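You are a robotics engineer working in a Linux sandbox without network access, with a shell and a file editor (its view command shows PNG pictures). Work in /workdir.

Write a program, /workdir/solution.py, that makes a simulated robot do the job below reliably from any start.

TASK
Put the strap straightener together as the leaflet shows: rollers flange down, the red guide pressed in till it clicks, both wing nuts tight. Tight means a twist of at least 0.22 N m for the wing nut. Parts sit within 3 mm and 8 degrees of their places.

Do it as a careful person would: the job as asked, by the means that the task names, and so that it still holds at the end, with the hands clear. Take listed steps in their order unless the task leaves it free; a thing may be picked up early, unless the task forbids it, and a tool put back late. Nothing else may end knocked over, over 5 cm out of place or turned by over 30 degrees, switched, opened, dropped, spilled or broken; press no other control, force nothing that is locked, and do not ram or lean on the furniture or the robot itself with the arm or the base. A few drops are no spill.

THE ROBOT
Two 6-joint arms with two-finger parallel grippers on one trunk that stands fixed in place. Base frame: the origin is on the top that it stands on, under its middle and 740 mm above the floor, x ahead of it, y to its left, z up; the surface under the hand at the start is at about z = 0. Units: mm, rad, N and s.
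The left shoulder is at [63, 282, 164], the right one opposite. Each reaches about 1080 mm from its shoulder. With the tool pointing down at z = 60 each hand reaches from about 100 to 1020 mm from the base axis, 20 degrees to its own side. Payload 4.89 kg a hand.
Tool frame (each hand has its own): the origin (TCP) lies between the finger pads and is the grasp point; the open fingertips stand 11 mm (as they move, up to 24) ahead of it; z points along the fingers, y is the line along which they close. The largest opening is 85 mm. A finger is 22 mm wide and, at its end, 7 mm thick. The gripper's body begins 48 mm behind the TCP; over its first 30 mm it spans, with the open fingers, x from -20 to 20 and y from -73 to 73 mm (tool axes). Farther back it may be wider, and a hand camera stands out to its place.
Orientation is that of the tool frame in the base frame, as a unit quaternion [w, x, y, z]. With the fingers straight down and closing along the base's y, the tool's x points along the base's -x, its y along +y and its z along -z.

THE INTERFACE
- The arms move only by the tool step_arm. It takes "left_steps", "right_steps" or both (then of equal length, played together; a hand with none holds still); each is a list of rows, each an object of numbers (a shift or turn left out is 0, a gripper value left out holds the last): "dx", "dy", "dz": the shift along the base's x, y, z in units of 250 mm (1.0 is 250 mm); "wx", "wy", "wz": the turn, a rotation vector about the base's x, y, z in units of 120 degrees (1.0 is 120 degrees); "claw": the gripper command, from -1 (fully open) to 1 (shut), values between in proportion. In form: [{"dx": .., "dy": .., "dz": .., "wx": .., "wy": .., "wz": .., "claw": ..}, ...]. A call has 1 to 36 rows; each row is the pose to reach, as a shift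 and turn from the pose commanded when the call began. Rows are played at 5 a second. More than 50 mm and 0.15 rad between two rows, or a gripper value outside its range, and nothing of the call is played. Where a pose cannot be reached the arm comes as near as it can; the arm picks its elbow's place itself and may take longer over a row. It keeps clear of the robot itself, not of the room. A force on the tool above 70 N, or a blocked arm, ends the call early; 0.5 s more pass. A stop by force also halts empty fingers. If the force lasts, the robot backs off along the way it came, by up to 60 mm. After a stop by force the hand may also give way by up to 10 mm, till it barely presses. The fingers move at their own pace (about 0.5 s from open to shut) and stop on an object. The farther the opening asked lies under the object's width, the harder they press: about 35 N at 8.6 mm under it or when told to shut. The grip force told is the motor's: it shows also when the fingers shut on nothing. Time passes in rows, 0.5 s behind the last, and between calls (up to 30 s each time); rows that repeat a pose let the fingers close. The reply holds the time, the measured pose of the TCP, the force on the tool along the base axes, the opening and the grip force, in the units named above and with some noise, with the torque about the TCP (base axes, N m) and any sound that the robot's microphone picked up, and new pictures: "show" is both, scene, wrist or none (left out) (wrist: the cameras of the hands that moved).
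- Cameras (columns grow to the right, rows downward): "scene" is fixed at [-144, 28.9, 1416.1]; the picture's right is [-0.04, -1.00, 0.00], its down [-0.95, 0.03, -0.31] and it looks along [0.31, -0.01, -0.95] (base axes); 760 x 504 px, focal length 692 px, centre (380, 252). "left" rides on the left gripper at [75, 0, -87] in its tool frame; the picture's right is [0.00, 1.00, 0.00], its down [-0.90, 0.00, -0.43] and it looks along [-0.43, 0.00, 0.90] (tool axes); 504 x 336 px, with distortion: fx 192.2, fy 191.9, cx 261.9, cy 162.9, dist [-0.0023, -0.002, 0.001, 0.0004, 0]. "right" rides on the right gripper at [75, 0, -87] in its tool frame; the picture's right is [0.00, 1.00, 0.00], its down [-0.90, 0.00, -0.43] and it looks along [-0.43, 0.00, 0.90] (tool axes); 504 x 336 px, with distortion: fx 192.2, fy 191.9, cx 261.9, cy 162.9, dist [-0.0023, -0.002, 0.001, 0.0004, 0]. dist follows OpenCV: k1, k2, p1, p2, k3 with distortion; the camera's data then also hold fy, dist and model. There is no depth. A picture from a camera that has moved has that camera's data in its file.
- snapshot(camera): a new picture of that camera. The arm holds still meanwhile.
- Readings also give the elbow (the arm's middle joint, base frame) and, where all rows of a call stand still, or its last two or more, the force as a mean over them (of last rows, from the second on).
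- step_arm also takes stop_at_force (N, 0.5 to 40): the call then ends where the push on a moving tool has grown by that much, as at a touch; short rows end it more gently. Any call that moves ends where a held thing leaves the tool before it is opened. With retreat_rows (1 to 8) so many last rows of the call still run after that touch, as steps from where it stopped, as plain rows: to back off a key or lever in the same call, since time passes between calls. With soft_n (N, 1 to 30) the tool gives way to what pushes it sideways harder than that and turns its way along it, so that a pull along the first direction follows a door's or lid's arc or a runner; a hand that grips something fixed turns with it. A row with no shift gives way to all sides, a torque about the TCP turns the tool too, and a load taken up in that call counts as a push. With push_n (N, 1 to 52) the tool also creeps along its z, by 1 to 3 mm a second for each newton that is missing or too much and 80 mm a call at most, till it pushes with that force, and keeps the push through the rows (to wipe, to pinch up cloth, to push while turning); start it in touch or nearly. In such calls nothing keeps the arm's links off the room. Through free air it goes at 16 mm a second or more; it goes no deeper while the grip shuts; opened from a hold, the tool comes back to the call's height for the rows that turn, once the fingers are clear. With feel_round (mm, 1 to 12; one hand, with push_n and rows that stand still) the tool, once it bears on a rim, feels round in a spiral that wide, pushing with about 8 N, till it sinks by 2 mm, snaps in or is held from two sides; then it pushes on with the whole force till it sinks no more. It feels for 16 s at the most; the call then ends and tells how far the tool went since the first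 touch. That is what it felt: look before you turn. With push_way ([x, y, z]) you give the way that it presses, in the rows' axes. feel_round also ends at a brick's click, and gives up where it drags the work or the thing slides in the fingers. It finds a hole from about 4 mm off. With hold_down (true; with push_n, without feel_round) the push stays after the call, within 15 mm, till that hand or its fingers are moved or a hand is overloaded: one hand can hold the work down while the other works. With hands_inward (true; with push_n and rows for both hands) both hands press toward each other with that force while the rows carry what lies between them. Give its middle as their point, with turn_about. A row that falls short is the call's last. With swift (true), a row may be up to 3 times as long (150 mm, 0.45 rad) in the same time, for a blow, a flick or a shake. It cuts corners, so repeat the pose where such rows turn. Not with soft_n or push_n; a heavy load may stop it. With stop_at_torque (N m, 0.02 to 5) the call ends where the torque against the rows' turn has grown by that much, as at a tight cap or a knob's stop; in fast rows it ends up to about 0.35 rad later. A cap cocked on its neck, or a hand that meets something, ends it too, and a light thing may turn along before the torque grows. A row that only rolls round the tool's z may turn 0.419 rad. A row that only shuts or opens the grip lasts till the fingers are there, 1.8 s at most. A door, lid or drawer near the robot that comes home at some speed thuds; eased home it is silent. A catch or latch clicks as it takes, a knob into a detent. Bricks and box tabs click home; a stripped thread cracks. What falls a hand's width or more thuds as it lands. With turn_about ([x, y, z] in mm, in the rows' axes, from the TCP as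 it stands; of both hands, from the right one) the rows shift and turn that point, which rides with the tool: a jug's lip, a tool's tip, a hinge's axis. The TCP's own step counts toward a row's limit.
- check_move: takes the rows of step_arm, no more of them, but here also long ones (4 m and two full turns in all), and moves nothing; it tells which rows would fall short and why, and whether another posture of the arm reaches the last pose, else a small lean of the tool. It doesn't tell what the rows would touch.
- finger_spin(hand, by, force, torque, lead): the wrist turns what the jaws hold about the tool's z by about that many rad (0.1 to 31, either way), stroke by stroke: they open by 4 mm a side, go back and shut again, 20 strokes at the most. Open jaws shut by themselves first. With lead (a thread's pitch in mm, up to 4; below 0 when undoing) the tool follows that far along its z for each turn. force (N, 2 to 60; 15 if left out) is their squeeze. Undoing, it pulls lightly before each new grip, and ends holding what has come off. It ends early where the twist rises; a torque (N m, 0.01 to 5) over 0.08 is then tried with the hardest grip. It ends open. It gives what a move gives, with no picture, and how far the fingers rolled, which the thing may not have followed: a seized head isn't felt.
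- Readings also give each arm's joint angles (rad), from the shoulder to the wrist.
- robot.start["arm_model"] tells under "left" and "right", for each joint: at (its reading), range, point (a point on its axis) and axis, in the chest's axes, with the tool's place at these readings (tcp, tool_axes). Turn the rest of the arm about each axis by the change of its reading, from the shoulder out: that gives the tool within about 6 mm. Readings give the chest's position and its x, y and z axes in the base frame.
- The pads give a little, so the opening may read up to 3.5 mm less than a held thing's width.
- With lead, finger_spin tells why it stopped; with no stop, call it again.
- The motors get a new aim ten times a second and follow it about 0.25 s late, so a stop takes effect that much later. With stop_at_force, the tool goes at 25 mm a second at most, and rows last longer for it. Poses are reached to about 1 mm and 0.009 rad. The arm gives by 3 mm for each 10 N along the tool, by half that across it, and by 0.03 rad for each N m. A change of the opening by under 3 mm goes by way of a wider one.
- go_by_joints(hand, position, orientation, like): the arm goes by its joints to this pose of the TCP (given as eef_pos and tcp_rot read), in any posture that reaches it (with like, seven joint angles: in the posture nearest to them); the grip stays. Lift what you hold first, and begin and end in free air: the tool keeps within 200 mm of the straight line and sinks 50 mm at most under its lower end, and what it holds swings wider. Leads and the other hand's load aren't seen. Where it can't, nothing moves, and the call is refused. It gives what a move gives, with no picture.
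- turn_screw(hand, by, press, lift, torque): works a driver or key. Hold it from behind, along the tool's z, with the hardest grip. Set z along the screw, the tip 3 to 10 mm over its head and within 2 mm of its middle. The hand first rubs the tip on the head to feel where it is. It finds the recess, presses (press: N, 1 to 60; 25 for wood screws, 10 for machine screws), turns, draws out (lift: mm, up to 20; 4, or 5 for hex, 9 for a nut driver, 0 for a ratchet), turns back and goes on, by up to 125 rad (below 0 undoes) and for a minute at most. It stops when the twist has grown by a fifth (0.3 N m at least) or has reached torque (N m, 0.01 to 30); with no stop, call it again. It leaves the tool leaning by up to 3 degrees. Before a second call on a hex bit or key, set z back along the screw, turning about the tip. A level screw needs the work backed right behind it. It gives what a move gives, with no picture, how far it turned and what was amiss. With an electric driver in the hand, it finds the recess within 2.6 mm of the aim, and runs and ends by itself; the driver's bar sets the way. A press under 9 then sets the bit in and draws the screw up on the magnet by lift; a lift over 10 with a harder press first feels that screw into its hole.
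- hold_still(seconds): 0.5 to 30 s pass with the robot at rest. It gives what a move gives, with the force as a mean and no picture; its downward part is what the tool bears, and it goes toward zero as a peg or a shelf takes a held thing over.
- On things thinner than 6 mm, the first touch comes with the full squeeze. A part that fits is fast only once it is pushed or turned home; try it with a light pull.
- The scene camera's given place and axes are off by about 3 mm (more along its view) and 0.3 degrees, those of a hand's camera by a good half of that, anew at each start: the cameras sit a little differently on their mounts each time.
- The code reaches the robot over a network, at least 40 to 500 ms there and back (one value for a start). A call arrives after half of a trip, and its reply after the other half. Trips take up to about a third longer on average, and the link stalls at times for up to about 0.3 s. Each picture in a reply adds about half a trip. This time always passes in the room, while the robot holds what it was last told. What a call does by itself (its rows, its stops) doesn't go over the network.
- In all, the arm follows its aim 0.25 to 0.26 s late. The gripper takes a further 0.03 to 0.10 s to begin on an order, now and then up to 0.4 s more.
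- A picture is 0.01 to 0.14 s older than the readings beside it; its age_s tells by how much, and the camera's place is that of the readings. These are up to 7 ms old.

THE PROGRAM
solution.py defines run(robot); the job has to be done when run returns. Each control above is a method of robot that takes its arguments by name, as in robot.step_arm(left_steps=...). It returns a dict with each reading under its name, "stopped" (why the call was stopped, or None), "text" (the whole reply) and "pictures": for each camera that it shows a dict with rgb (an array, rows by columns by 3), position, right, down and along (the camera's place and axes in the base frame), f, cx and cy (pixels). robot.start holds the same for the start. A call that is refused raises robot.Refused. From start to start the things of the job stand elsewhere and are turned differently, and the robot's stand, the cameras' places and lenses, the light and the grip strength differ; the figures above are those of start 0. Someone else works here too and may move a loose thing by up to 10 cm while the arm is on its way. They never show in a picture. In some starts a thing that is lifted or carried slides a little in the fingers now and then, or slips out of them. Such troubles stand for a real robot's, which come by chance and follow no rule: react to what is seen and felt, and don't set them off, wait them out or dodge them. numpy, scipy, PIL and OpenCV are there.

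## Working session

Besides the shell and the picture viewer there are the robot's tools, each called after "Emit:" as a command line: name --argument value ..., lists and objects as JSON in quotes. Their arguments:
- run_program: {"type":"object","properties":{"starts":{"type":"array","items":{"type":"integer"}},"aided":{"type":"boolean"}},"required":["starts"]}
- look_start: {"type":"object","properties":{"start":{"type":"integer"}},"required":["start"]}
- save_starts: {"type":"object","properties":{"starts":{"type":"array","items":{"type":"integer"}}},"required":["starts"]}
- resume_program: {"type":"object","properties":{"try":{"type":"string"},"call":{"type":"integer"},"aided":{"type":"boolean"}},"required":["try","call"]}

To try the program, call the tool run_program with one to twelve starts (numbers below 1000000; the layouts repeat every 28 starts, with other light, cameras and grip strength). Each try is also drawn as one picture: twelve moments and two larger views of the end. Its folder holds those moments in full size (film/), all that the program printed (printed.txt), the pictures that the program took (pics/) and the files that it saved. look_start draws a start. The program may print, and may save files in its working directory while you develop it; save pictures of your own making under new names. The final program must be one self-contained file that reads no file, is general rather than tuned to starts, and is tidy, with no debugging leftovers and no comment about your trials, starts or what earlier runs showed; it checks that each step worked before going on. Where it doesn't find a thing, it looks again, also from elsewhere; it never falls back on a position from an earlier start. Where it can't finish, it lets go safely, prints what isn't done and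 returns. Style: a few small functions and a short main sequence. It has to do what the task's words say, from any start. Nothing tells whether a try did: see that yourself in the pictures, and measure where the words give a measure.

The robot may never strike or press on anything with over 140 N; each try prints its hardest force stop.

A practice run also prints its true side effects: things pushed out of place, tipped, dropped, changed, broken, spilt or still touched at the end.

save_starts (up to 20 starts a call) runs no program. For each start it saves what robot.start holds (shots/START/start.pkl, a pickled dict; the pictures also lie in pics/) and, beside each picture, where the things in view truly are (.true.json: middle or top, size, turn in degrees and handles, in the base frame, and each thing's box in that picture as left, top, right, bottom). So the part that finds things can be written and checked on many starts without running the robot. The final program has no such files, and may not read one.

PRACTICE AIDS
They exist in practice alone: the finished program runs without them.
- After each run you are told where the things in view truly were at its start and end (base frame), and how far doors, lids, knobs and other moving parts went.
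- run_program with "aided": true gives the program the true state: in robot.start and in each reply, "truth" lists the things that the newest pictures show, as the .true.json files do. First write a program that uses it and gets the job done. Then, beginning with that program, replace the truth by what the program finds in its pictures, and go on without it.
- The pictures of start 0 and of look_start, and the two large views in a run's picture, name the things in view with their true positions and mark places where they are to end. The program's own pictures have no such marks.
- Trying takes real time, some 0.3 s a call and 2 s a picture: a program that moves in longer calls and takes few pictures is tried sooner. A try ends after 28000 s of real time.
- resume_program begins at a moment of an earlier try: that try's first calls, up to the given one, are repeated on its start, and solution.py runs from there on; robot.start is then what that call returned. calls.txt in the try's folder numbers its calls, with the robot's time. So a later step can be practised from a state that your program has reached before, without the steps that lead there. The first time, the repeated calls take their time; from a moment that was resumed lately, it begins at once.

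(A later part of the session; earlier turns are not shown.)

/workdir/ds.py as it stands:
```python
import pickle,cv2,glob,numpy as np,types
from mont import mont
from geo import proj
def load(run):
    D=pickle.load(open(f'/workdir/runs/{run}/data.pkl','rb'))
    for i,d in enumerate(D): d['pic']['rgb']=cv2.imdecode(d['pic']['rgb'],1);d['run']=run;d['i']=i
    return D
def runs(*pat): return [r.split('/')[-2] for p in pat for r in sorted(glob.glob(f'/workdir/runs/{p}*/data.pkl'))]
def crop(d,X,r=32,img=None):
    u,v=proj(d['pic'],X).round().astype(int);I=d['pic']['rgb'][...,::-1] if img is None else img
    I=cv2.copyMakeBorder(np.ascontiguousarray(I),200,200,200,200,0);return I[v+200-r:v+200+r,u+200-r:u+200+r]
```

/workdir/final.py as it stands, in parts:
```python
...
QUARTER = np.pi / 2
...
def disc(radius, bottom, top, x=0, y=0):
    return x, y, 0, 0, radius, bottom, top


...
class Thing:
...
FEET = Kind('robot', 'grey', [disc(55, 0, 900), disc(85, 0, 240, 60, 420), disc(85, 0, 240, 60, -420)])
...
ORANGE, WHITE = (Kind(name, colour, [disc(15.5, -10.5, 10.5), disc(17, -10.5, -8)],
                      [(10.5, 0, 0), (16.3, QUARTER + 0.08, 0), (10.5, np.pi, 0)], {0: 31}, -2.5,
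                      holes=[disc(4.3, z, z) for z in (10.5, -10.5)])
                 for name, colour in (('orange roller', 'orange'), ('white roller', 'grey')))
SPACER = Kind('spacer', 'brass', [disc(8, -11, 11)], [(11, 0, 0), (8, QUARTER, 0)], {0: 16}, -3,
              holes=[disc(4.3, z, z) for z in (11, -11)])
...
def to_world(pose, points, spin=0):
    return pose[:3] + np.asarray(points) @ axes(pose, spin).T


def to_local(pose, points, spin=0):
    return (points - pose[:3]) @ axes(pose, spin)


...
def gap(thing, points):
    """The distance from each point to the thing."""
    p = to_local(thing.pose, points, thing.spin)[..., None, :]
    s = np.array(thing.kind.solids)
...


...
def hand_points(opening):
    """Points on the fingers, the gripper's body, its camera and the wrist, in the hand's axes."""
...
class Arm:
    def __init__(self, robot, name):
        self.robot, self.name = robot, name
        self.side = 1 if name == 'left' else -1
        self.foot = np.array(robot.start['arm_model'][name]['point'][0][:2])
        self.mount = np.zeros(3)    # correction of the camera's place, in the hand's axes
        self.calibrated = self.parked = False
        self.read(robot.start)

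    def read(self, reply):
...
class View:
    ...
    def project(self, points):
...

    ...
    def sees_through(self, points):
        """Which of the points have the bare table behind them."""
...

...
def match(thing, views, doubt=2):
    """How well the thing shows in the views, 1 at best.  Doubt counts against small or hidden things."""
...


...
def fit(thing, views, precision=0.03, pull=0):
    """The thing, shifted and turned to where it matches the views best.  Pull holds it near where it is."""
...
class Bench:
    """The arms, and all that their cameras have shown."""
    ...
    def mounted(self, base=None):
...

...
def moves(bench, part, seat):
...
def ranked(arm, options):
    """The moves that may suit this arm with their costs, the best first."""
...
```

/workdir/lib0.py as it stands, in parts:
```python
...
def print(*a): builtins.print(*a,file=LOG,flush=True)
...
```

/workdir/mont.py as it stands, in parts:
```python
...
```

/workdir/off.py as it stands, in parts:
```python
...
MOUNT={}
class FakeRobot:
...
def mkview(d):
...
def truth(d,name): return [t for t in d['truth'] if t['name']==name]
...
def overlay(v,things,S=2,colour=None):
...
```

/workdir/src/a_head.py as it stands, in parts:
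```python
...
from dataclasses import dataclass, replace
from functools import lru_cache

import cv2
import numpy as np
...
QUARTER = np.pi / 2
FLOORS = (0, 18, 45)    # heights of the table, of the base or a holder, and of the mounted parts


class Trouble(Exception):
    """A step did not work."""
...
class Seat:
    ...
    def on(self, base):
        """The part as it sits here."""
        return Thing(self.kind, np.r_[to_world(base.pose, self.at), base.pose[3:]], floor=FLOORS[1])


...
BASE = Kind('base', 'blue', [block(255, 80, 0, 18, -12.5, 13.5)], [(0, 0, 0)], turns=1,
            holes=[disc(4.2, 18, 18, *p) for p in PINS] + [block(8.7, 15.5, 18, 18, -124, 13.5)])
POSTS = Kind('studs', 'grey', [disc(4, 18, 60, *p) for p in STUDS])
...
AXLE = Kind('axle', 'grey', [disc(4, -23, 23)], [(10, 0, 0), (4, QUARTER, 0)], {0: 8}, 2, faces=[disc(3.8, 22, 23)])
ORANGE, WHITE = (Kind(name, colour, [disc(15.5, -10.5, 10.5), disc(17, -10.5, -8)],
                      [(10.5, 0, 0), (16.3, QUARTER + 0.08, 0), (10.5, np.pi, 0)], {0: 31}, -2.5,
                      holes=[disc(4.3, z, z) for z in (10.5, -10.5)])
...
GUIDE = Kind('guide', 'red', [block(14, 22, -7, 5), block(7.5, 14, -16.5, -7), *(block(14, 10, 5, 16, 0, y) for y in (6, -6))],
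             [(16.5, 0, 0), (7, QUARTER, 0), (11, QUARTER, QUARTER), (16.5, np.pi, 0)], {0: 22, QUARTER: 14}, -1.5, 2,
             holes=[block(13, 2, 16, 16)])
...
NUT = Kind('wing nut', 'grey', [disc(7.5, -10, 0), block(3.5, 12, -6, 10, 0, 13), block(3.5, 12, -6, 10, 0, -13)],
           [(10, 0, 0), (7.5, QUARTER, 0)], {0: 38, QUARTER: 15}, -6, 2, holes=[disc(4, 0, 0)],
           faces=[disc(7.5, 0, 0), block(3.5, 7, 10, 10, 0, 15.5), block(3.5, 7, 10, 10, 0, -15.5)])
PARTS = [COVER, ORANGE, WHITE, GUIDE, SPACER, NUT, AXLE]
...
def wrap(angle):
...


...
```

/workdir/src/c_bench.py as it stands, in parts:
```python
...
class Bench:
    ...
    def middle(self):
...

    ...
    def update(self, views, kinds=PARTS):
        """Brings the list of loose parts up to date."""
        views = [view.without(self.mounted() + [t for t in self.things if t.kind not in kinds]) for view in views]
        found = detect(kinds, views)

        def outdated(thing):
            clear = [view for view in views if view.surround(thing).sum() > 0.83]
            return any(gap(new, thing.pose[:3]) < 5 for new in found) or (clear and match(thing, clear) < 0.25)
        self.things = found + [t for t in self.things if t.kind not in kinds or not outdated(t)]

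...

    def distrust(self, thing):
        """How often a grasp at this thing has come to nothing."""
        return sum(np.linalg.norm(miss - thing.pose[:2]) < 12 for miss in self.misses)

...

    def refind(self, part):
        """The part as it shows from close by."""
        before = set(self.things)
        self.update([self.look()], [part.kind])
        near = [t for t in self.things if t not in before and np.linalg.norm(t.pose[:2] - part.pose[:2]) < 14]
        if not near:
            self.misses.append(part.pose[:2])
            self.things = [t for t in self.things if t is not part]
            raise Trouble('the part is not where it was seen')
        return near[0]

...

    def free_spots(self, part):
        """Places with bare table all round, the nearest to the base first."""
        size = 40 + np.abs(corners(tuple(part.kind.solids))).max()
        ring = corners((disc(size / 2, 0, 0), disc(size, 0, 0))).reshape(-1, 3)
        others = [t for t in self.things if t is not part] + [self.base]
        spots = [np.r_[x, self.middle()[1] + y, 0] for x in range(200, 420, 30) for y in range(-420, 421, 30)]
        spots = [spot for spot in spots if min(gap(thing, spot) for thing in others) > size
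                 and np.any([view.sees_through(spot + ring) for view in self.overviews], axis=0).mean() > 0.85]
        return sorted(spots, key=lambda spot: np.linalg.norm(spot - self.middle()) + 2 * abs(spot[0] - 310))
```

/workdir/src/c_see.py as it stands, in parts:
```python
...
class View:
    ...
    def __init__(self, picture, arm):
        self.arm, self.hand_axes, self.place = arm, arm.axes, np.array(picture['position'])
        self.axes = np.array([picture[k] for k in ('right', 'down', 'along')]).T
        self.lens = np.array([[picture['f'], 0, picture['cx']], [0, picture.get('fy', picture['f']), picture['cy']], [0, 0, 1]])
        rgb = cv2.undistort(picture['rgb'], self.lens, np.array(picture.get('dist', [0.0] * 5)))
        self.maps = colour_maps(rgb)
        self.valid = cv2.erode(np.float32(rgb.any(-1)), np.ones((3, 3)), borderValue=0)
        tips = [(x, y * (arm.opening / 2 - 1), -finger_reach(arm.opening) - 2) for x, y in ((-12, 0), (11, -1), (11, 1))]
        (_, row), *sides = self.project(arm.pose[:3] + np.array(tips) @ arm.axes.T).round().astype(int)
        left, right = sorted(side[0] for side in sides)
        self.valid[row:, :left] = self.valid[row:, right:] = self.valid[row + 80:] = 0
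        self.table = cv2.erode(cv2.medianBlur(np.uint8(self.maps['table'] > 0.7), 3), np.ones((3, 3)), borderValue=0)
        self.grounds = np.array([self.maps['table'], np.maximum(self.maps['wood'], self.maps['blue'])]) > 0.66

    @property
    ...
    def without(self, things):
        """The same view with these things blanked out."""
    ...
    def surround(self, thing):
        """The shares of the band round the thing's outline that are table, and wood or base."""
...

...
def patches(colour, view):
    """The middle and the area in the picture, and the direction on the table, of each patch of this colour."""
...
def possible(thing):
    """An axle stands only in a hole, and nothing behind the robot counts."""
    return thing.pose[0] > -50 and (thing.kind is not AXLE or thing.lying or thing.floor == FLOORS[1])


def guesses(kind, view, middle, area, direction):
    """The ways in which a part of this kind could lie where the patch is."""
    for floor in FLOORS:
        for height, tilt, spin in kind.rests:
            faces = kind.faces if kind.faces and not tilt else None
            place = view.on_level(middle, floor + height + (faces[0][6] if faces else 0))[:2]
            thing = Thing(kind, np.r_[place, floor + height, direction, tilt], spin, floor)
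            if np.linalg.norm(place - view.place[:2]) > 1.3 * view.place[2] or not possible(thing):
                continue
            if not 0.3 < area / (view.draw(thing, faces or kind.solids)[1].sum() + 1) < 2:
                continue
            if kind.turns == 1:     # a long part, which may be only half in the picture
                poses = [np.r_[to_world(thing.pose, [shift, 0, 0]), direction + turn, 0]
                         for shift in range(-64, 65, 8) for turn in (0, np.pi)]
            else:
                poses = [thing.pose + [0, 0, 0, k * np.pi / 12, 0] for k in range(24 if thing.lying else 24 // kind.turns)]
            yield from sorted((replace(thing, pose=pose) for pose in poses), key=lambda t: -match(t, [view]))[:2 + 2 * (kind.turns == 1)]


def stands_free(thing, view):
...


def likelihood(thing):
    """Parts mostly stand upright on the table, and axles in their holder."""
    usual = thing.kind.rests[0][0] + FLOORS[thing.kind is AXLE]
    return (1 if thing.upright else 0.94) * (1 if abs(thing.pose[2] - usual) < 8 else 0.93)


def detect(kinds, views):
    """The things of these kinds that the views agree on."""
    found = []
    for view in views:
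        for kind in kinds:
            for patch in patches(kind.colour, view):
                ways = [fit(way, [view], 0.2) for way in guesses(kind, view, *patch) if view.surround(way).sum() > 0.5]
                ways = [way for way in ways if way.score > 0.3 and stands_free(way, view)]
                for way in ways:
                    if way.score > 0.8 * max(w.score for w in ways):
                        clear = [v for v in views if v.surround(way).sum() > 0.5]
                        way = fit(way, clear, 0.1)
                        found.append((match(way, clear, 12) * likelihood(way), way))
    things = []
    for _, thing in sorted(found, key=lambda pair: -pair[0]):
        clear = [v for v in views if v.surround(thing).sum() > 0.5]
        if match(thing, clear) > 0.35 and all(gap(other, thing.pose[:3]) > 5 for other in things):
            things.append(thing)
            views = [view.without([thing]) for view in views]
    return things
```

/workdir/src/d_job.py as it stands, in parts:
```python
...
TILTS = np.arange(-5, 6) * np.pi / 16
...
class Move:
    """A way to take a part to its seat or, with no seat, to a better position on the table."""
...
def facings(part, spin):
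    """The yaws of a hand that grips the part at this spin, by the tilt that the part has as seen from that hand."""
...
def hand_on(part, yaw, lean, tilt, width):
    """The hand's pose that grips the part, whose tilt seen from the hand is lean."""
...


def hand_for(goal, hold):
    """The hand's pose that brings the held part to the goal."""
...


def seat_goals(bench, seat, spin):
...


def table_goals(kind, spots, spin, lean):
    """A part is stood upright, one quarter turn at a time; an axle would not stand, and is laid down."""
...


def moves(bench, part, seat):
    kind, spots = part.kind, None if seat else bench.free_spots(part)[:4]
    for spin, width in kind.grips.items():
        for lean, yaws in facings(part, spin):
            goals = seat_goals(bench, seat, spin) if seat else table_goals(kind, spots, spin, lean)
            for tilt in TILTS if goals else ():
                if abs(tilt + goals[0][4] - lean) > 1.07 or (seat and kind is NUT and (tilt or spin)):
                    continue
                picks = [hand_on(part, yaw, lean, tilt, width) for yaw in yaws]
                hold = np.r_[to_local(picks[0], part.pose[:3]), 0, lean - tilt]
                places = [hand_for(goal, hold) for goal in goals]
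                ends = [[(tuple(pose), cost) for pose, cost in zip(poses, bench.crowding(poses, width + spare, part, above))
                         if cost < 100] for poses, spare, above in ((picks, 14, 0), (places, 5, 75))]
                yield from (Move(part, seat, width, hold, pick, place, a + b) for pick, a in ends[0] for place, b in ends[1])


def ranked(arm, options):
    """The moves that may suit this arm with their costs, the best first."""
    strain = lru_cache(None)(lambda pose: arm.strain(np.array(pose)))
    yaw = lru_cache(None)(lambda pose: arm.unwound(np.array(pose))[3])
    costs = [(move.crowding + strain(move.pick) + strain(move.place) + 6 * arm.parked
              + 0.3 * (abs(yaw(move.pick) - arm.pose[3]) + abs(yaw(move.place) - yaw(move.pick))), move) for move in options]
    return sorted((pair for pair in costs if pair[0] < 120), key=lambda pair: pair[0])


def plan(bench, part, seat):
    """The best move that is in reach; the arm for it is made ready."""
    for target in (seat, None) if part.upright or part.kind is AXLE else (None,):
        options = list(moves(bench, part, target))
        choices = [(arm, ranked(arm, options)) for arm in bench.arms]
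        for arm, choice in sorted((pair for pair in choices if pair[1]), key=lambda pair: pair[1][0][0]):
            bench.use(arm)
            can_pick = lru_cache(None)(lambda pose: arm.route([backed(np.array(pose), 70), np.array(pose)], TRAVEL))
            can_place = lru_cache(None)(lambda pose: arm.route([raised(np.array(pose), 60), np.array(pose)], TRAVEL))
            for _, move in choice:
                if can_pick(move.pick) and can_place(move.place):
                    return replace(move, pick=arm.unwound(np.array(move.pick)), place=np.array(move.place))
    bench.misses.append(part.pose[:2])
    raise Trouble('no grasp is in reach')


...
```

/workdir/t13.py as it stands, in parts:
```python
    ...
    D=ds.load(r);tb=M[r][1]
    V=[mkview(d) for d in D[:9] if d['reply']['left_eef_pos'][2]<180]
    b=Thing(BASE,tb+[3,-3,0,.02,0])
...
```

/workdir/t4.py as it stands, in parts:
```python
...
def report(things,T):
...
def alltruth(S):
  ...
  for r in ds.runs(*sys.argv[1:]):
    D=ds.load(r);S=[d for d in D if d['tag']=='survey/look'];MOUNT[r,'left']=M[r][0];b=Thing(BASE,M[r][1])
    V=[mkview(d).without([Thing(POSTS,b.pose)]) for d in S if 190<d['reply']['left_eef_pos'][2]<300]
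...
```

```bash
cd /workdir && for f in runs/020*/log.txt runs/019_start{1,2,4,5,6,7}/log.txt; do grep -h "pick_up/grip/step" $f | grep -oE " w [0-9.]+" | awk '{printf "%s ",$2}' | cut -c1-150; echo; done | grep .
```

```text
7.9 8.2 8.0 8.1 8.2 32.1 31.4 31.8 32.0 31.6 16.9 16.8 22.7 54.7 38.0 37.8 
8.0 8.1 7.9 8.1 7.4 31.7 31.2 30.7 31.6 31.5 30.6 16.4 16.3 22.1 54.9 38.3 37.9 
7.5 7.8 7.6 8.1 7.5 31.6 30.9 30.3 31.8 
7.4 7.4 8.0 8.2 8.0 31.5 31.8 31.3 30.8 30.5 16.4 16.7 21.9 55.3 38.0 38.0 
22.4 7.9 22.7 7.9 22.4 8.0 22.4 8.1 22.4 8.0 45.9 45.2 32.0 44.7 31.8 44.7 45.3 31.8 45.4 32.0 44.8 31.9 30.5 16.7 29.7 16.8 36.4 
22.4 7.6 21.6 8.1 22.3 8.1 22.3 7.6 22.0 7.5 45.7 32.2 44.9 44.7 31.7 44.9 45.3 30.7 45.8 31.6 44.9 45.1 31.3 29.7 16.9 29.8 16.6 36.2 22.5 69.5 54.9 
22.0 8.0 22.3 7.9 22.4 7.5 21.8 7.5 22.5 7.6 45.7 30.5 45.4 45.3 31.6 45.4 45.2 31.6 45.3 32.0 44.8 45.5 32.1 29.4 16.7 29.5 16.9 35.6 22.1 69.7 54.5 
22.4 8.2 22.2 7.8 22.0 7.4 22.5 7.5 22.4 7.8 45.6 45.1 32.0 44.7 30.9 44.9 45.2 31.8 45.0 30.9 45.6 31.8 30.5 16.5 30.4 16.5 36.1 36.3 36.2 
21.5 7.7 21.4 8.1 21.5 8.0 21.3 8.3 22.4 7.7 44.6 32.0 45.2 31.7 44.8 45.3 31.3 45.1 31.4 45.7 32.2 29.8 16.3 29.9 16.4 
22.1 7.8 21.6 8.0 21.6 7.6 21.9 7.9 22.0 8.2 44.7 31.5 44.9 44.7 31.4 45.8 32.1 45.2 31.5 44.8 44.5 31.0 29.8 16.9 30.0 16.8 36.2 22.2 69.2 54.9 51.8 
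```

```bash
cd /workdir && cat > t15.py <<'E'
from off import *
import sys,pickle,collections
M=pickle.load(open('mounts.pkl','rb'))
R=collections.defaultdict(list)
for r in ds.runs(*sys.argv[1:]):
    D=ds.load(r)
    if r in M: MOUNT[r,'left']=M[r][0]
    for d in D:
        if d['tag'].endswith('pick_up/refind/look'): tag,dist='close',92
        elif d['tag'].endswith('pick_up/look'): tag,dist='fine',48
        else: continue
        v=mkview(d);aim=to_world(v.arm.pose,[0,0,-dist]);T=[t for t in d['truth'] if t['name']=='roller' and np.linalg.norm(t['centre']-aim)<20 and not 20<t['tilt']<160]
        if not T: continue
        t=T[0];c=np.array(t['centre'])
        k=max((ORANGE,WHITE),key=lambda k:match(Thing(k,np.r_[c,0,0]),[v]))
        a,b=(fit(Thing(k,np.r_[c,0,tl]),[v]).score for tl in (0,np.pi))
        R[k.name,tag,t['tilt']>90].append(b/a)
np.set_printoptions(precision=2,suppress=True,linewidth=200)
for k,a in sorted(R.items()): print(k,len(a),np.percentile(a,[0,10,50,90,100]),np.sort(a)[-4:])
E
python3 t15.py 017 018 019 020 | cut -c1-200
```

```text
('orange roller', 'close', False) 47 [0.83 0.85 0.89 0.98 1.06] [0.99 1.01 1.04 1.06]
('orange roller', 'fine', False) 8 [0.78 0.83 0.88 0.99 1.22] [0.88 0.89 0.9  1.22]
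('white roller', 'close', False) 62 [0.83 0.86 0.91 0.97 1.  ] [0.99 0.99 0.99 1.  ]
('white roller', 'fine', False) 12 [0.83 0.83 0.83 0.89 0.89] [0.87 0.88 0.89 0.89]
```

```bash
cd /workdir && cat > t16.py <<'E'
from off import *
ims=[]
for r,i in (('020_start15',53),('020_start15',54),('020_start15',59),('020_start13',55)):
    d=ds.load(r)[i];v=mkview(d);aim=to_world(v.arm.pose,[0,0,-70]);t=min(truth(d,'roller'),key=lambda t:np.linalg.norm(t['centre']-aim));print(t);c=np.array(t['centre'])
    k=max((ORANGE,WHITE),key=lambda k:match(Thing(k,np.r_[c,0,0]),[v]))
    F=[max((fit(Thing(k,np.r_[c,y,tl]),[v]) for y in np.arange(6)),key=lambda f:f.score) for tl in (0,np.pi,QUARTER+.08)];print([(f.pose.round(1),round(f.score,2)) for f in F])
    u,w=v.project(c).astype(int)*4
    ims.append(np.vstack([overlay(v,x,4,cc)[w-160:w+160,u-160:u+160] for x,cc in (([],None),([F[2*(i==59)]],None),([F[1]],k.colour))]))
cv2.imwrite('v/a.png',np.hstack(ims))
E
python3 t16.py | cut -c1-300
```

```text
{'name': 'roller', 'centre': [257.0, 405.0, 11.0], 'size': [36.0, 34.0, 21.0], 'yaw': 78.0, 'tilt': 0, 'foot_top_z': [0.0, 21.0]}
[(array([257.7, 404.9,  11. ,   3. ,   0. ]), np.float64(0.73)), (array([256.5, 404.7,  11. ,   1. ,   3.1]), np.float64(0.77)), (array([259.6, 402.9,  11. ,   2.7,   1.7]), np.float64(0.48))]
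{'name': 'roller', 'centre': [257.0, 405.0, 11.0], 'size': [36.0, 34.0, 21.0], 'yaw': 78.0, 'tilt': 0, 'foot_top_z': [0.0, 21.0]}
[(array([258.2, 405.2,  11. ,   4. ,   0. ]), np.float64(0.81)), (array([259.1, 404.3,  11. ,   3. ,   3.1]), np.float64(0.71)), (array([256.6, 406.5,  11. ,   2.5,   1.7]), np.float64(0.43))]
{'name': 'roller', 'centre': [315.0, 794.0, 16.0], 'size': [36.0, 34.0, 21.0], 'yaw': 118.0, 'tilt': 96, 'foot_top_z': [-9.0, 42.0]}
[(array([317.9, 794.8,  16. ,   5. ,   0. ]), np.float64(0.56)), (array([316.2, 794.1,  16. ,   4. ,   3.1]), np.float64(0.54)), (array([3.165e+02, 7.943e+02, 1.600e+01, 6.000e-01, 1.700e+00]), np.float64(0.75))]
{'name': 'roller', 'centre': [151.0, 6.0, 11.0], 'size': [36.0, 34.0, 21.0], 'yaw': 50.0, 'tilt': 0, 'foot_top_z': [0.0, 21.0]}
[(array([150.4,   6.3,  11. ,   3. ,   0. ]), np.float64(0.75)), (array([150.7,   7.6,  11. ,   2. ,   3.1]), np.float64(0.63)), (array([150.3,   5.5,  11. ,   1.5,   1.7]), np.float64(0.47))]
```

View /workdir/v/a.png

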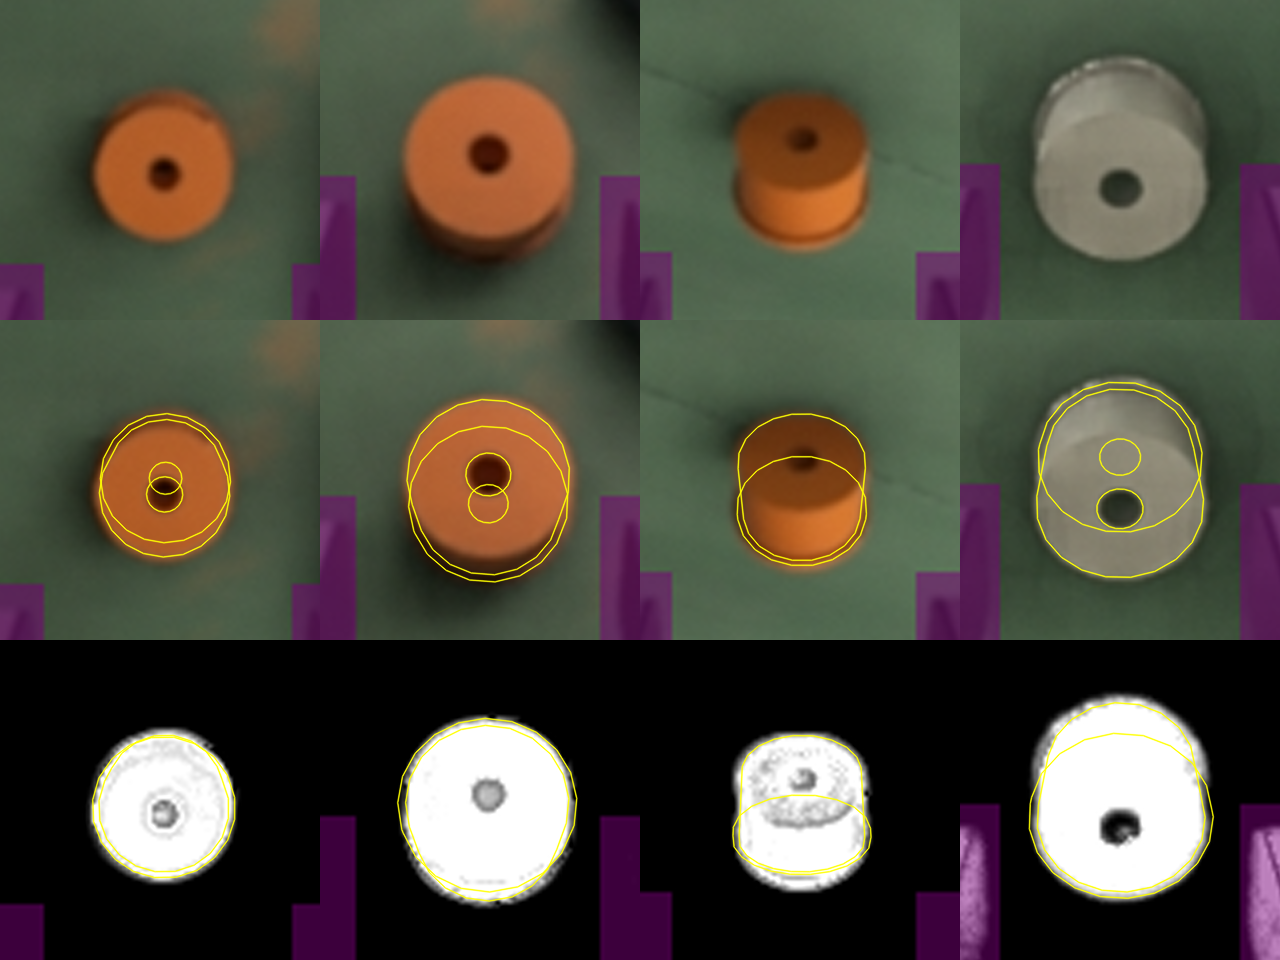

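```bash
cd /workdir && cat > t17.py <<'E'
from off import *
import sys,pickle,collections
M=pickle.load(open('mounts.pkl','rb'))
S=[]
for r in ds.runs('018','019','020'):
    D=ds.load(r)
    if r in M: MOUNT[r,'left']=M[r][0]
    for d in D:
        if not d['tag'].endswith(('pick_up/refind/look','pick_up/look')) or (d['hand']=='right' and r in M): continue
        A=Arm(FakeRobot(d['reply']),d['hand']);aim=to_world(A.pose,[0,0,-70]);T=[t for t in d['truth'] if t['name']=='roller' and np.linalg.norm(t['centre']-aim)<35 and t['tilt']<5 and t['centre'][2]<12]
        if not T: continue
        v=mkview(d);c=np.r_[T[0]['centre'][:2],10.5];k=max((ORANGE,WHITE),key=lambda k:match(Thing(k,np.r_[c,0,0]),[v]))
        S.append((v,c,k,'refind' in d['tag'],r,d['i']))
print(len(S))
np.set_printoptions(precision=2,suppress=True,linewidth=200)
for rb,rf,th in ((15.5,17,2.5),(16,17.5,2.5),(16,18,2.5),(16,18,4),(16.3,18,2.5),(16,18.5,2.5)):
    out=[]
    for v,c,k,close,r,i in S:
        kk=replace(k,solids=[disc(rb,-10.5,10.5),disc(rf,-10.5,-10.5+th)])
        a,b=(fit(Thing(kk,np.r_[c,0,tl]),[v],.1).score for tl in (0,np.pi));out.append((a,b/a,close))
    o=np.array(out);cl=o[:,2]>0;print(rb,rf,th,'score %.3f %.3f'%(o[cl,0].mean(),o[~cl,0].mean()),'close',np.percentile(o[cl,1],[50,90,100]),'fine',np.percentile(o[~cl,1],[50,90,100]),S[o[:,1].argmax()][4:])
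E
python3 t17.py | cut -c1-200
```

```text
72
15.5 17 2.5 score 0.748 0.724 close [0.91 0.99 1.07] fine [0.86 0.91 1.26] ('020_start15', 70)
16 17.5 2.5 score 0.782 0.780 close [0.86 0.92 0.96] fine [0.8  0.83 0.92] ('020_start15', 69)
16 18 2.5 score 0.781 0.783 close [0.81 0.86 0.9 ] fine [0.73 0.77 0.77] ('020_start15', 53)
16 18 4 score 0.779 0.781 close [0.81 0.86 0.89] fine [0.73 0.77 0.78] ('020_start15', 53)
16.3 18 2.5 score 0.777 0.777 close [0.82 0.86 0.89] fine [0.75 0.78 0.79] ('020_start15', 53)
16 18.5 2.5 score 0.763 0.761 close [0.76 0.8  0.83] fine [0.69 0.72 0.73] ('018_start15', 33)
```

```bash
cd /workdir && python3 - <<'E'
def sub(p,*pairs):
    s=open(p).read()
    for a,b in zip(pairs[::2],pairs[1::2]):
        assert s.count(a)==1,(p,a,s.count(a))
        s=s.replace(a,b)
    open(p,'w').write(s)
open('sub.py','w').write('''def sub(p,*pairs):
    p='/workdir/src/'+p+'.py';s=open(p).read()
    for a,b in zip(pairs[::2],pairs[1::2]):
        assert s.count(a)==1,(p,a,s.count(a))
        s=s.replace(a,b)
    open(p,'w').write(s)
''')
sub('src/a_head.py',
"FLOORS = (0, 18, 45)    # heights of the table, of the base or a holder, and of the mounted parts\n","DECK = 18    # height of the base and of the axles' holder\n",
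"floor=FLOORS[1])","floor=DECK)",
"[disc(15.5, -10.5, 10.5), disc(17, -10.5, -8)]","[disc(16, -10.5, 10.5), disc(17.8, -10.5, -8)]",
"(16.3, QUARTER + 0.08, 0), (10.5, np.pi, 0)], {0: 31}","(16.7, QUARTER + 0.1, 0), (10.5, np.pi, 0)], {0: 32}",
", (11, QUARTER, QUARTER), (16.5, np.pi, 0)]",", (11, QUARTER, QUARTER)]")
sub('src/c_see.py',
"        self.grounds = np.array([self.maps['table'], np.maximum(self.maps['wood'], self.maps['blue'])]) > 0.66\n",
"        bare = self.maps['table'] > 0.66\n        self.grounds = bare, ~bare & (self.maps['table'] + np.maximum(self.maps['wood'], self.maps['blue']) > 0.66)\n",
"thing.floor == FLOORS[1])","thing.floor == DECK)",
"for floor in FLOORS:","for floor in (0, DECK):",
"> 1.3 * view.place[2] or","> 150 + 0.85 * view.place[2] or",
"usual = thing.kind.rests[0][0] + FLOORS[thing.kind is AXLE]","usual = thing.kind.rests[0][0] + DECK * (thing.kind is AXLE)",
"(1 if thing.upright else 0.94)","(1 if thing.upright else 0.92)")
E
cat > t18.py <<'E'
from off import *
import sys,pickle,t4
M=pickle.load(open('mounts.pkl','rb'))
out={}
for r in ds.runs('017','018','019','020'):
    D=ds.load(r)
    if r in M: MOUNT[r,'left']=M[r][0];base=M[r][1];S=[d for d in D if d['tag']=='survey/look' and d['reply']['left_eef_pos'][2]>190]
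    else:
        n=next(i for i,d in enumerate(D) if 'pick_up/refind' in d['tag']);base=D[n]['base'];S=[dict(d,mount=D[n]['mount']) for d in D[:n] if 'calibrate' not in d['tag']]
    b=Thing(BASE,base);V=[mkview(d) for d in S];t4.V=W=[v.without([Thing(POSTS,b.pose)]) for v in V if v.arm.pose[2]<300]
    t0=time.time();things=detect(PARTS,W);print(r,round(time.time()-t0,1),end='');t4.report(things,[t for t in t4.alltruth(D[:40]) if (t[0]=='axle' and t[1][2]==28) or t[1][2]<20])
    obs={t['name']+str(round(t['centre'][1],-2)):t for d in D for t in d['truth'] if t['name'] in('leaflet','woven hamper','shopping basket','basket handle')}
    out[r]=(S,base,[(t.kind.name,t.pose,t.spin,t.floor,t.score) for t in things],list(obs.values()))
pickle.dump(out,open('/tmp/surv.pkl','wb'))
E
python3 t18.py | cut -c1-330
```

```text
017_start0 7.1   16 min 0.57 sur 1.00  FALSE ['axl(518,382,4)t90 0.64 s1.00', 'spa(285,-424,26)t90 0.50 s1.00']
018_start15 7.1   16 min 0.54 sur 0.98  FALSE ['axl(518,981,4)t90 0.67 s1.00', 'whi(398,1169,17)t96 0.59 s0.82']
018_start23 6.9   16 min 0.63 sur 1.00  FALSE ['axl(518,382,4)t90 0.67 s1.00']
018_start3 6.4   15 min 0.58 sur 0.99  FALSE ['gui(185,-317,16)t0 0.70 s1.00', 'axl(518,382,4)t90 0.68 s1.00', 'spa(234,-424,26)t90 0.49 s1.00', 'axl(512,361,28)t0 0.48 s0.85', 'spa(285,-424,26)t90 0.48 s1.00']
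018_start9 7.5   16 min 0.62 sur 0.99  FALSE ['axl(516,381,4)t90 0.70 s1.00']
019_start1 8.2   16 min 0.60 sur 0.96  FALSE ['cov(610,342,17)t0 0.48 s1.00', 'axl(643,442,22)t90 0.48 s0.86']
019_start10 7.2   16 min 0.63 sur 1.00 ODD axl(324,216,28)t0 0.68 s1.00 FALSE ['axl(516,383,4)t90 0.67 s1.00', 'spa(234,-422,26)t90 0.47 s1.00']
019_start11 7.2   16 min 0.55 sur 0.99  FALSE []
019_start12 7.9   16 min 0.50 sur 1.00  FALSE ['cov(619,-146,17)t0 0.56 s1.00', 'axl(517,381,4)t90 0.65 s1.00', 'axl(115,564,4)t90 0.64 s0.89']
019_start13 8.9   15 min 0.62 sur 1.00  FALSE ['gui(248,-316,16)t0 0.69 s1.00', 'cov(580,-193,17)t0 0.51 s1.00']
019_start19 5.6   16 min 0.66 sur 1.00  FALSE []
019_start2 7.2   16 min 0.61 sur 0.95  FALSE []
019_start4 8.0   16 min 0.61 sur 0.89  FALSE ['axl(517,383,4)t90 0.71 s1.00']
019_start5 7.4   16 min 0.58 sur 0.95  FALSE ['win(735,364,26)t90 0.68 s0.90', 'spa(234,-374,26)t90 0.47 s1.00']
019_start6 6.8   15 min 0.68 sur 1.00  FALSE ['gui(293,-298,16)t0 0.68 s1.00', 'spa(284,-423,26)t90 0.47 s1.00', 'spa(234,-424,26)t90 0.47 s1.00']
019_start7 8.0   16 min 0.59 sur 0.98  FALSE ['axl(517,431,4)t90 0.65 s1.00', 'spa(284,-375,26)t90 0.48 s1.00', 'spa(233,-374,26)t90 0.47 s1.00', 'axl(511,414,28)t0 0.54 s0.82']
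019_start8 6.3   15 min 0.61 sur 1.00  FALSE ['gui(152,-65,16)t0 0.67 s1.00', 'spa(386,-571,8)t90 0.49 s0.84', 'axl(715,288,28)t0 0.50 s0.84']
020_start0 7.1   16 min 0.56 sur 1.00  FALSE ['axl(517,382,4)t90 0.66 s1.00', 'spa(285,-424,26)t90 0.50 s1.00', 'spa(235,-424,26)t90 0.49 s1.00']
020_start13 11.4   15 min 0.63 sur 1.00  FALSE ['gui(248,-316,16)t0 0.72 s1.00', 'axl(495,446,22)t90 0.70 s0.98', 'axl(513,457,4)t90 0.70 s1.00', 'spa(238,-423,26)t90 0.52 s1.00', 'axl(173,606,28)t0 0.50 s0.94']
020_start15 10.2   15 min 0.58 sur 1.00 MISS roller (10.0, 299.0) FALSE ['whi(485,625,10)t0 0.57 s1.00', 'spa(392,19,11)t0 0.47 s0.83', 'axl(122,1223,22)t90 0.49 s0.94']
020_start9 12.6   16 min 0.63 sur 1.00 MISS roller (240.0, 136.0) FALSE ['whi(152,694,28)t0 0.53 s0.97', 'spa(238,-423,26)t90 0.51 s1.00']
```

```bash
cd /workdir && cat > t19.py <<'E'
from off import *
import sys,pickle
SV=pickle.load(open('/tmp/surv.pkl','rb'));KN={k.name:k for k in PARTS}
def clearance(obs,P):
    out=[]
    for t in obs:
        c=np.array(t['centre']);p=to_local(np.r_[c[:2],0,np.radians(t['yaw']),0],P);sx,sy,sz=np.array(t['size'])/[2,2,1]
        d=np.c_[abs(p[:,0])-sx,abs(p[:,1])-sy,p[:,2]-sz]
        if t['name']=='leaflet': n=np.array([-sz,2*sy])/np.hypot(sz,2*sy);d=np.c_[d,(p[:,1]+sy)*n[0]+p[:,2]*n[1]]
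        out.append((np.where(d.max(1)>0,np.linalg.norm(np.maximum(d[:,[0,-1]] if d.shape[1]>3 else d,0),axis=1).clip(d.max(1)),d.max(1)).min(),t['name'][:4]))
    return min(out)
def bench_of(r):
    S,base,things,obs=SV[r]
    if 'mount' not in S[0]: MOUNT[r,'left']=pickle.load(open('mounts.pkl','rb'))[r][0]
    b=Bench(FakeRobot(S[0]['reply']));b.base=Thing(BASE,base);b.overviews=[mkview(d) for d in S];b.things=[Thing(KN[n],*x) for n,*x in things];return b,obs
if __name__=='__main__':
  for r in SV:
    b,obs=bench_of(r);out=[]
    for t in b.things:
        if t.score<.5 or clearance(obs,t.pose[None,:3]+[0,0,80])[0]>110: continue
        seat=next(s for s in b.seats if s.kind is t.kind);opts=list(moves(b,t,seat));res=[]
        for A in b.arms:
            rk=ranked(A,opts)[:8]
            if rk: res.append((rk[0][0],min(clearance(obs,to_world(np.array(m.pick),hand_points(m.width+14))) for _,m in rk)))
        out.append('%s(%.0f,%.0f)%s '%(t.kind.name[:3],*t.pose[:2],'' if t.upright else 'L')+'/'.join('c%.0f:%.0f%s'%(c,g,n[0]) for c,(g,n) in res))
    print(r[2:],' | '.join(out))
E
time python3 t19.py | cut -c1-260
```

```text
7_start0 whi(551,155) c11:-5l/c12:-35l | whi(410,146) c8:40l/c9:40l | gui(438,-67) c13:20l/c13:25l | axl(518,382)L c50:-74wTraceback (most recent call last):
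  File "/workdir/t19.py", line 20, in <module>
    if t.score<.5 or clearance(obs,t.pose[None,:3]+[0,0,80])[0]>110: continue
                     ~~~~~~~~~^^^^^^^^^^^^^^^^^^^^^^^^^^^^^^
  File "/workdir/t19.py", line 11, in clearance
    return min(out)
ValueError: min() iterable argument is empty

real	0m1.951s
user	0m1.946s
sys	0m0.169s
```

```bash
cd /workdir && cat > t20.py <<'E'
import t19,off,sys,pickle
from off import *
from t19 import clearance,bench_of,SV
def guard(opening,m,hs):
    P=hand_points(opening);P=P[(P[:,2]>0)&(P[:,2]<=100)];r=np.linalg.norm(P[:,:2],axis=1,keepdims=True);k=np.clip(P[:,2:]/48,0,1)
    P[:,:2]*=1+m*k/r
    return np.vstack([P+k*[0,0,h] for h in hs])
def make(m,hs,w,foot):
    def crowding(self,poses,opening,part,above):
        hand=hand_points(opening);points=np.array([to_world(p,hand) for p in poses])
        others=[t for t in self.things if t is not part]+[self.base,Thing(FEET,np.zeros(5))]+self.mounted()
        gaps=np.array([gap(t,points) for t in others]);nearest=np.vstack([gaps.min(-1),(points[...,2]+4-.12*hand[:,2]).min(-1)])
        c=0.6*(np.maximum(0,7-nearest)**2).sum(0)+100*(nearest<-2.5).any(0)
        if above: return c
        G=guard(opening,m,hs);Q=np.array([to_world(p,G) for p in poses]);seen=lambda Q:np.any([v.sees_through(Q) for v in self.overviews],axis=0)
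        un=~seen(Q)
        if foot: un&=~(seen(Q*[1,1,.6])&seen(Q*[1,1,.3]))
        un&=Q[...,2]>45
        return c+w*un.sum(1)
    return crowding
B={r:bench_of(r) for r in SV}
for r,(b,obs) in B.items():
    if not any(t['name']=='woven hamper' for t in obs): pass
for cfg in eval(sys.argv[1]):
    if cfg: Bench.crowding=make(*cfg)
    out=[];fal=[];base=[]
    for r,(b,obs) in B.items():
        if not obs: continue
        for t in b.things:
            if t.score<.5: continue
            near=clearance(obs,t.pose[None,:3]+[0,0,80])[0]
            if near>90 and not (t.kind is SPACER and t.upright): continue
            seat=next(s for s in b.seats if s.kind is t.kind);opts=list(moves(b,t,seat))
            for A in b.arms:
                rk=ranked(A,opts)[:10]
                if not rk: continue
                g=min(clearance(obs,to_world(np.array(m.pick),hand_points(m.width+14)))[0] for _,m in rk)
                real=t.upright and t.score>.58
                (base if near>90 else out if real else fal).append((round(g),round(rk[0][1].crowding),round(rk[0][0]),r[2:]+t.kind.name[:3]))
    print(cfg,'\n real',sorted(out)[:5],'max cost',max(o[2] for o in out),'\n false crowd',sorted(o[1] for o in fal),'\n base crowd',np.percentile([o[1] for o in base],[50,90,100]))
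E
time python3 t20.py "[None,(22,(-20,0,20),.5,0),(22,(-20,0,20),1,1),(30,(-25,0,25),1,1)]" | cut -c1-260
```

```text
None 
 real [(-35, 8, 12, '7_start0whi'), (-35, 10, 10, '0_start0whi'), (-5, 8, 9, '0_start0whi'), (-5, 10, 11, '7_start0whi'), (31, 11, 14, '9_start10whi')] max cost 14 
 false crowd [13, 14, 15, 16, 16, 16, 16, 17, 17, 18, 21, 23] 
 base crowd [ 9. 12. 16.]
(22, (-20, 0, 20), 0.5, 0) 
 real [(3, 11, 11, '0_start0whi'), (3, 11, 13, '0_start0whi'), (4, 12, 12, '7_start0whi'), (4, 12, 14, '7_start0whi'), (31, 22, 24, '9_start10whi')] max cost 25 
 false crowd [28, 31, 31, 31, 32, 32, 34, 35, 35, 40, 50, 50] 
 base crowd [ 4. 17. 26.]
(22, (-20, 0, 20), 1, 1) 
 real [(3, 8, 8, '0_start0whi'), (3, 8, 10, '0_start0whi'), (4, 9, 9, '7_start0whi'), (4, 9, 11, '7_start0whi'), (34, 15, 24, '9_start10whi')] max cost 24 
 false crowd [17, 17, 50, 52, 53, 53, 54, 56, 63, 63, 81, 81] 
 base crowd [ 0.5  9.  12. ]
(30, (-25, 0, 25), 1, 1) 
 real [(16, 8, 11, '0_start0whi'), (16, 8, 11, '7_start0whi'), (16, 8, 12, '0_start0whi'), (16, 8, 12, '7_start0whi'), (33, 23, 32, '9_start10whi')] max cost 32 
 false crowd [19, 32, 49, 50, 50, 50, 51, 52, 52, 54, 80, 86] 
 base crowd [ 1. 10. 14.]
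real	0m34.473s
user	0m33.412s
sys	0m1.087s
```

```bash
cd /workdir && python3 - <<'E'
from sub import sub
import re
s=open('src/c_bench.py').read()
a=s.index("    def crowding(");b=s.index("    def free_spots(")
s=s[:a]+'''    def seen_free(self, points):
        return np.any([view.sees_through(points) for view in self.overviews], axis=0)

    def crowding(self, poses, opening, part):
        """For each pose, how near the hand comes to other things or to space that was not seen to be free."""
        hand = hand_points(opening)
        points = np.array([to_world(pose, hand) for pose in poses])
        others = [t for t in self.things if t is not part] + [self.base, Thing(FEET, np.zeros(5))] + self.mounted()
        gaps = np.array([gap(thing, points) for thing in others])
        nearest = np.vstack([gaps.min(-1), (points[..., 2] + 4 - 0.12 * hand[:, 2]).min(-1)])
        margins = np.array([to_world(pose, with_margin(hand)) for pose in poses]).swapaxes(0, 1)
        free = self.seen_free(margins) | (self.seen_free(margins * [1, 1, 0.6]) & self.seen_free(margins * [1, 1, 0.3]))
        unseen = (~free & (hand[:, 2] <= 100) & (np.minimum(gaps.min(0), gap(part, points)) > 22)).sum((0, 2))
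        return 0.6 * (np.maximum(0, 7 - nearest) ** 2).sum(0) + 100 * (nearest < -2.5).any(0) + 0.3 * unseen + 0.03 * unseen ** 2

'''+s[b:]
a=s.index("    def distrust(");b=s.index("    def refind(")
s=s[:a]+'''    def failures(self, thing):
        """The grasps at this thing that came to nothing."""
        return [miss for miss in self.misses if np.linalg.norm(miss[:2] - thing.pose[:2]) < 12]

    def doubt(self, thing):
        """Parts of the kit lie near the base, mostly upright, and show well."""
        return (np.linalg.norm(thing.pose[:3] - self.middle()) + 1500 * max(0, 0.66 - thing.score)
                + 150 * (len(self.failures(thing)) + (not thing.upright)))

    def find(self, kind):
        """The least doubtful loose part of this kind.  The more doubt there is, the longer it searches."""
        searches = [(search, arm) for arm in sorted(self.arms, key=lambda arm: arm.parked) for search in (self.sweep, self.comb)]
        for limit in (560, 600, 700, 750, 1000):
            parts = [t for t in self.things if t.kind is kind and self.doubt(t) < limit]
            if parts:
                return min(parts, key=self.doubt)
            if searches:
                search, arm = searches.pop(0)
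                search(arm)
        raise Trouble('the part is not to be seen')

'''+s[b:]
open('src/c_bench.py','w').write(s)
sub('c_bench',"self.misses.append(part.pose[:2])","self.misses.append(part.pose)",
"                 and np.any([view.sees_through(spot + ring) for view in self.overviews], axis=0).mean() > 0.85]","                 and self.seen_free(spot + ring).mean() > 0.85]",
"        found = detect(kinds, views)\n","        found = detect(kinds, views, [t for t in self.things if t.kind in kinds])\n")
s=open('src/a_head.py').read()
s+='''

def with_margin(hand):
    """The hand's points, moved outward and up or down by a margin that grows behind the fingers."""
    share = np.clip(hand[:, 2:] / 48, 0, 1)
    outward = hand * [1, 1, 0] / np.linalg.norm(hand[:, :2], axis=1, keepdims=True)
    return np.array([hand + share * (30 * outward + [0, 0, up]) for up in (-25, 0, 25)])
'''
open('src/a_head.py','w').write(s)
s=open('src/c_see.py').read()
a=s.index("def detect(")
s=s[:a]+'''def candidates(kinds, view):
    """The best ways to explain each patch in the view."""
    for kind in kinds:
        for patch in patches(kind.colour, view):
            ways = [fit(way, [view], 0.2) for way in guesses(kind, view, *patch) if view.surround(way).sum() > 0.5]
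            ways = [way for way in ways if way.score > 0.3 and stands_free(way, view)]
            yield from (way for way in ways if way.score > 0.8 * max(w.score for w in ways))


def showing(thing, views):
    return [view for view in views if view.surround(thing).sum() > 0.5]


def detect(kinds, views, known=()):
    """The things of these kinds that the views agree on."""
    ways = [*known, *(way for view in views for way in candidates(kinds, view))]
    ways = [fit(way, clear, 0.1) for way in ways if (clear := showing(way, views))]
    things = []
    for thing in sorted(ways, key=lambda way: -match(way, showing(way, views), 12) * likelihood(way)):
        if match(thing, showing(thing, views)) > 0.35 and all(gap(other, thing.pose[:3]) > 5 for other in things):
            things.append(thing)
            views = [view.without([thing]) for view in views]
    return things
'''
open('src/c_see.py','w').write(s)
s=open('src/d_job.py').read()
a=s.index("def moves(");b=s.index("def ranked(")
s=s[:a]+'''def moves(bench, part, seat):
    kind, spots = part.kind, None if seat else bench.free_spots(part)[:4]

    def roomy(poses, opening, failures=()):
        repeats = [sum(np.linalg.norm(wrap(pose - miss)[3:]) < 0.45 for miss in failures) for pose in poses]
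        costs = bench.crowding(poses, opening, part) + 15 * np.array(repeats)
        return [(tuple(pose), cost) for pose, cost in zip(poses, costs) if cost < 100]

    for spin, width in kind.grips.items():
        for lean, yaws in facings(part, spin):
            goals = seat_goals(bench, seat, spin) if seat else table_goals(kind, spots, spin, lean)
            for tilt in TILTS if goals else ():
                if abs(tilt + goals[0][4] - lean) > 1.07 or (seat and kind is NUT and (tilt or spin)):
                    continue
                picks = [hand_on(part, yaw, lean, tilt, width) for yaw in yaws]
                hold = np.r_[to_local(picks[0], part.pose[:3]), 0, lean - tilt]
                ends = product(roomy(picks, width + 14, bench.failures(part)),
                               roomy([hand_for(goal, hold) for goal in goals], width + 5))
                yield from (Move(part, seat, width, hold, pick, place, a + b) for (pick, a), (place, b) in ends)


'''+s[b:]
open('src/d_job.py','w').write(s)
sub('a_head',"from functools import lru_cache\n","from functools import lru_cache\nfrom itertools import product\n")
sub('d_job',"    bench.misses.append(part.pose[:2])\n    raise Trouble('no grasp","    bench.misses.append(part.pose)\n    raise Trouble('no grasp",
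"    bench.misses.append(part.pose[:2])\n    if part.score","    bench.misses.append(np.r_[part.pose[:3], move.pick[3:]])\n    if part.score")
E
time python3 t20.py "[None]" | cut -c1-260
```

```text
None 
 real [(-12, 39, 42, '0_start0whi'), (-12, 39, 42, '7_start0whi'), (-12, 39, 43, '0_start0whi'), (-12, 39, 43, '7_start0whi'), (25, 52, 60, '9_start10whi')] max cost 61 
 false crowd [] 
 base crowd [32. 50. 65.]
real	0m15.414s
user	0m14.949s
sys	0m0.821s
```

```bash
cd /workdir && cat > t21.py <<'E'
from off import *
from t19 import clearance,bench_of,SV
b,obs=bench_of('020_start0')
for t in [t for t in b.things if t.score>.6][:12]:
    seat=next(s for s in b.seats if s.kind is t.kind);rk=ranked(b.arms[0],list(moves(b,t,seat)))
    if not rk: print(t.kind.name,'none');continue
    m=rk[0][1];o=[]
    for pose,op in ((m.pick,m.width+14),(m.place,m.width+5)):
        hand=hand_points(op);M=to_world(np.array(pose),with_margin(hand));P=to_world(np.array(pose),hand)
        free=b.seen_free(M)|(b.seen_free(M*[1,1,.6])&b.seen_free(M*[1,1,.3]))
        g=np.min([gap(x,P) for x in b.things+[b.base]+b.mounted()],0);un=~free&(hand[:,2]<=100)&(g>22)
        o.append([int(un[:,(hand[:,2]>=a)&(hand[:,2]<c)].sum()) for a,c in ((-30,0),(0,30),(30,60),(60,101))])
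    print(t.kind.name,t.pose[:2].round(),round(m.crowding),o)
E
python3 t21.py
```

```text
orange roller [ 148. -239.] 70 [[0, 0, 1, 0], [18, 15, 5, 5]]
orange roller [ 385. -323.] 73 [[0, 0, 2, 4], [18, 15, 5, 5]]
cover none
white roller [551. 156.] 39 [[0, 0, 0, 8], [3, 0, 12, 11]]
white roller [410. 146.] 35 [[0, 0, 0, 0], [3, 0, 12, 11]]
white roller [118.  26.] 29 [[0, 0, 4, 6], [3, 0, 9, 10]]
spacer [ 149. -156.] 50 [[0, 0, 0, 2], [0, 21, 5, 9]]
spacer [  90. -220.] 50 [[0, 0, 1, 1], [0, 21, 5, 9]]
axle [201. 139.] 89 [[0, 0, 0, 4], [27, 3, 10, 9]]
axle [200. 169.] 88 [[0, 0, 2, 0], [27, 3, 10, 9]]
guide [438. -67.] 96 [[0, 6, 15, 14], [18, 9, 1, 3]]
axle none
```

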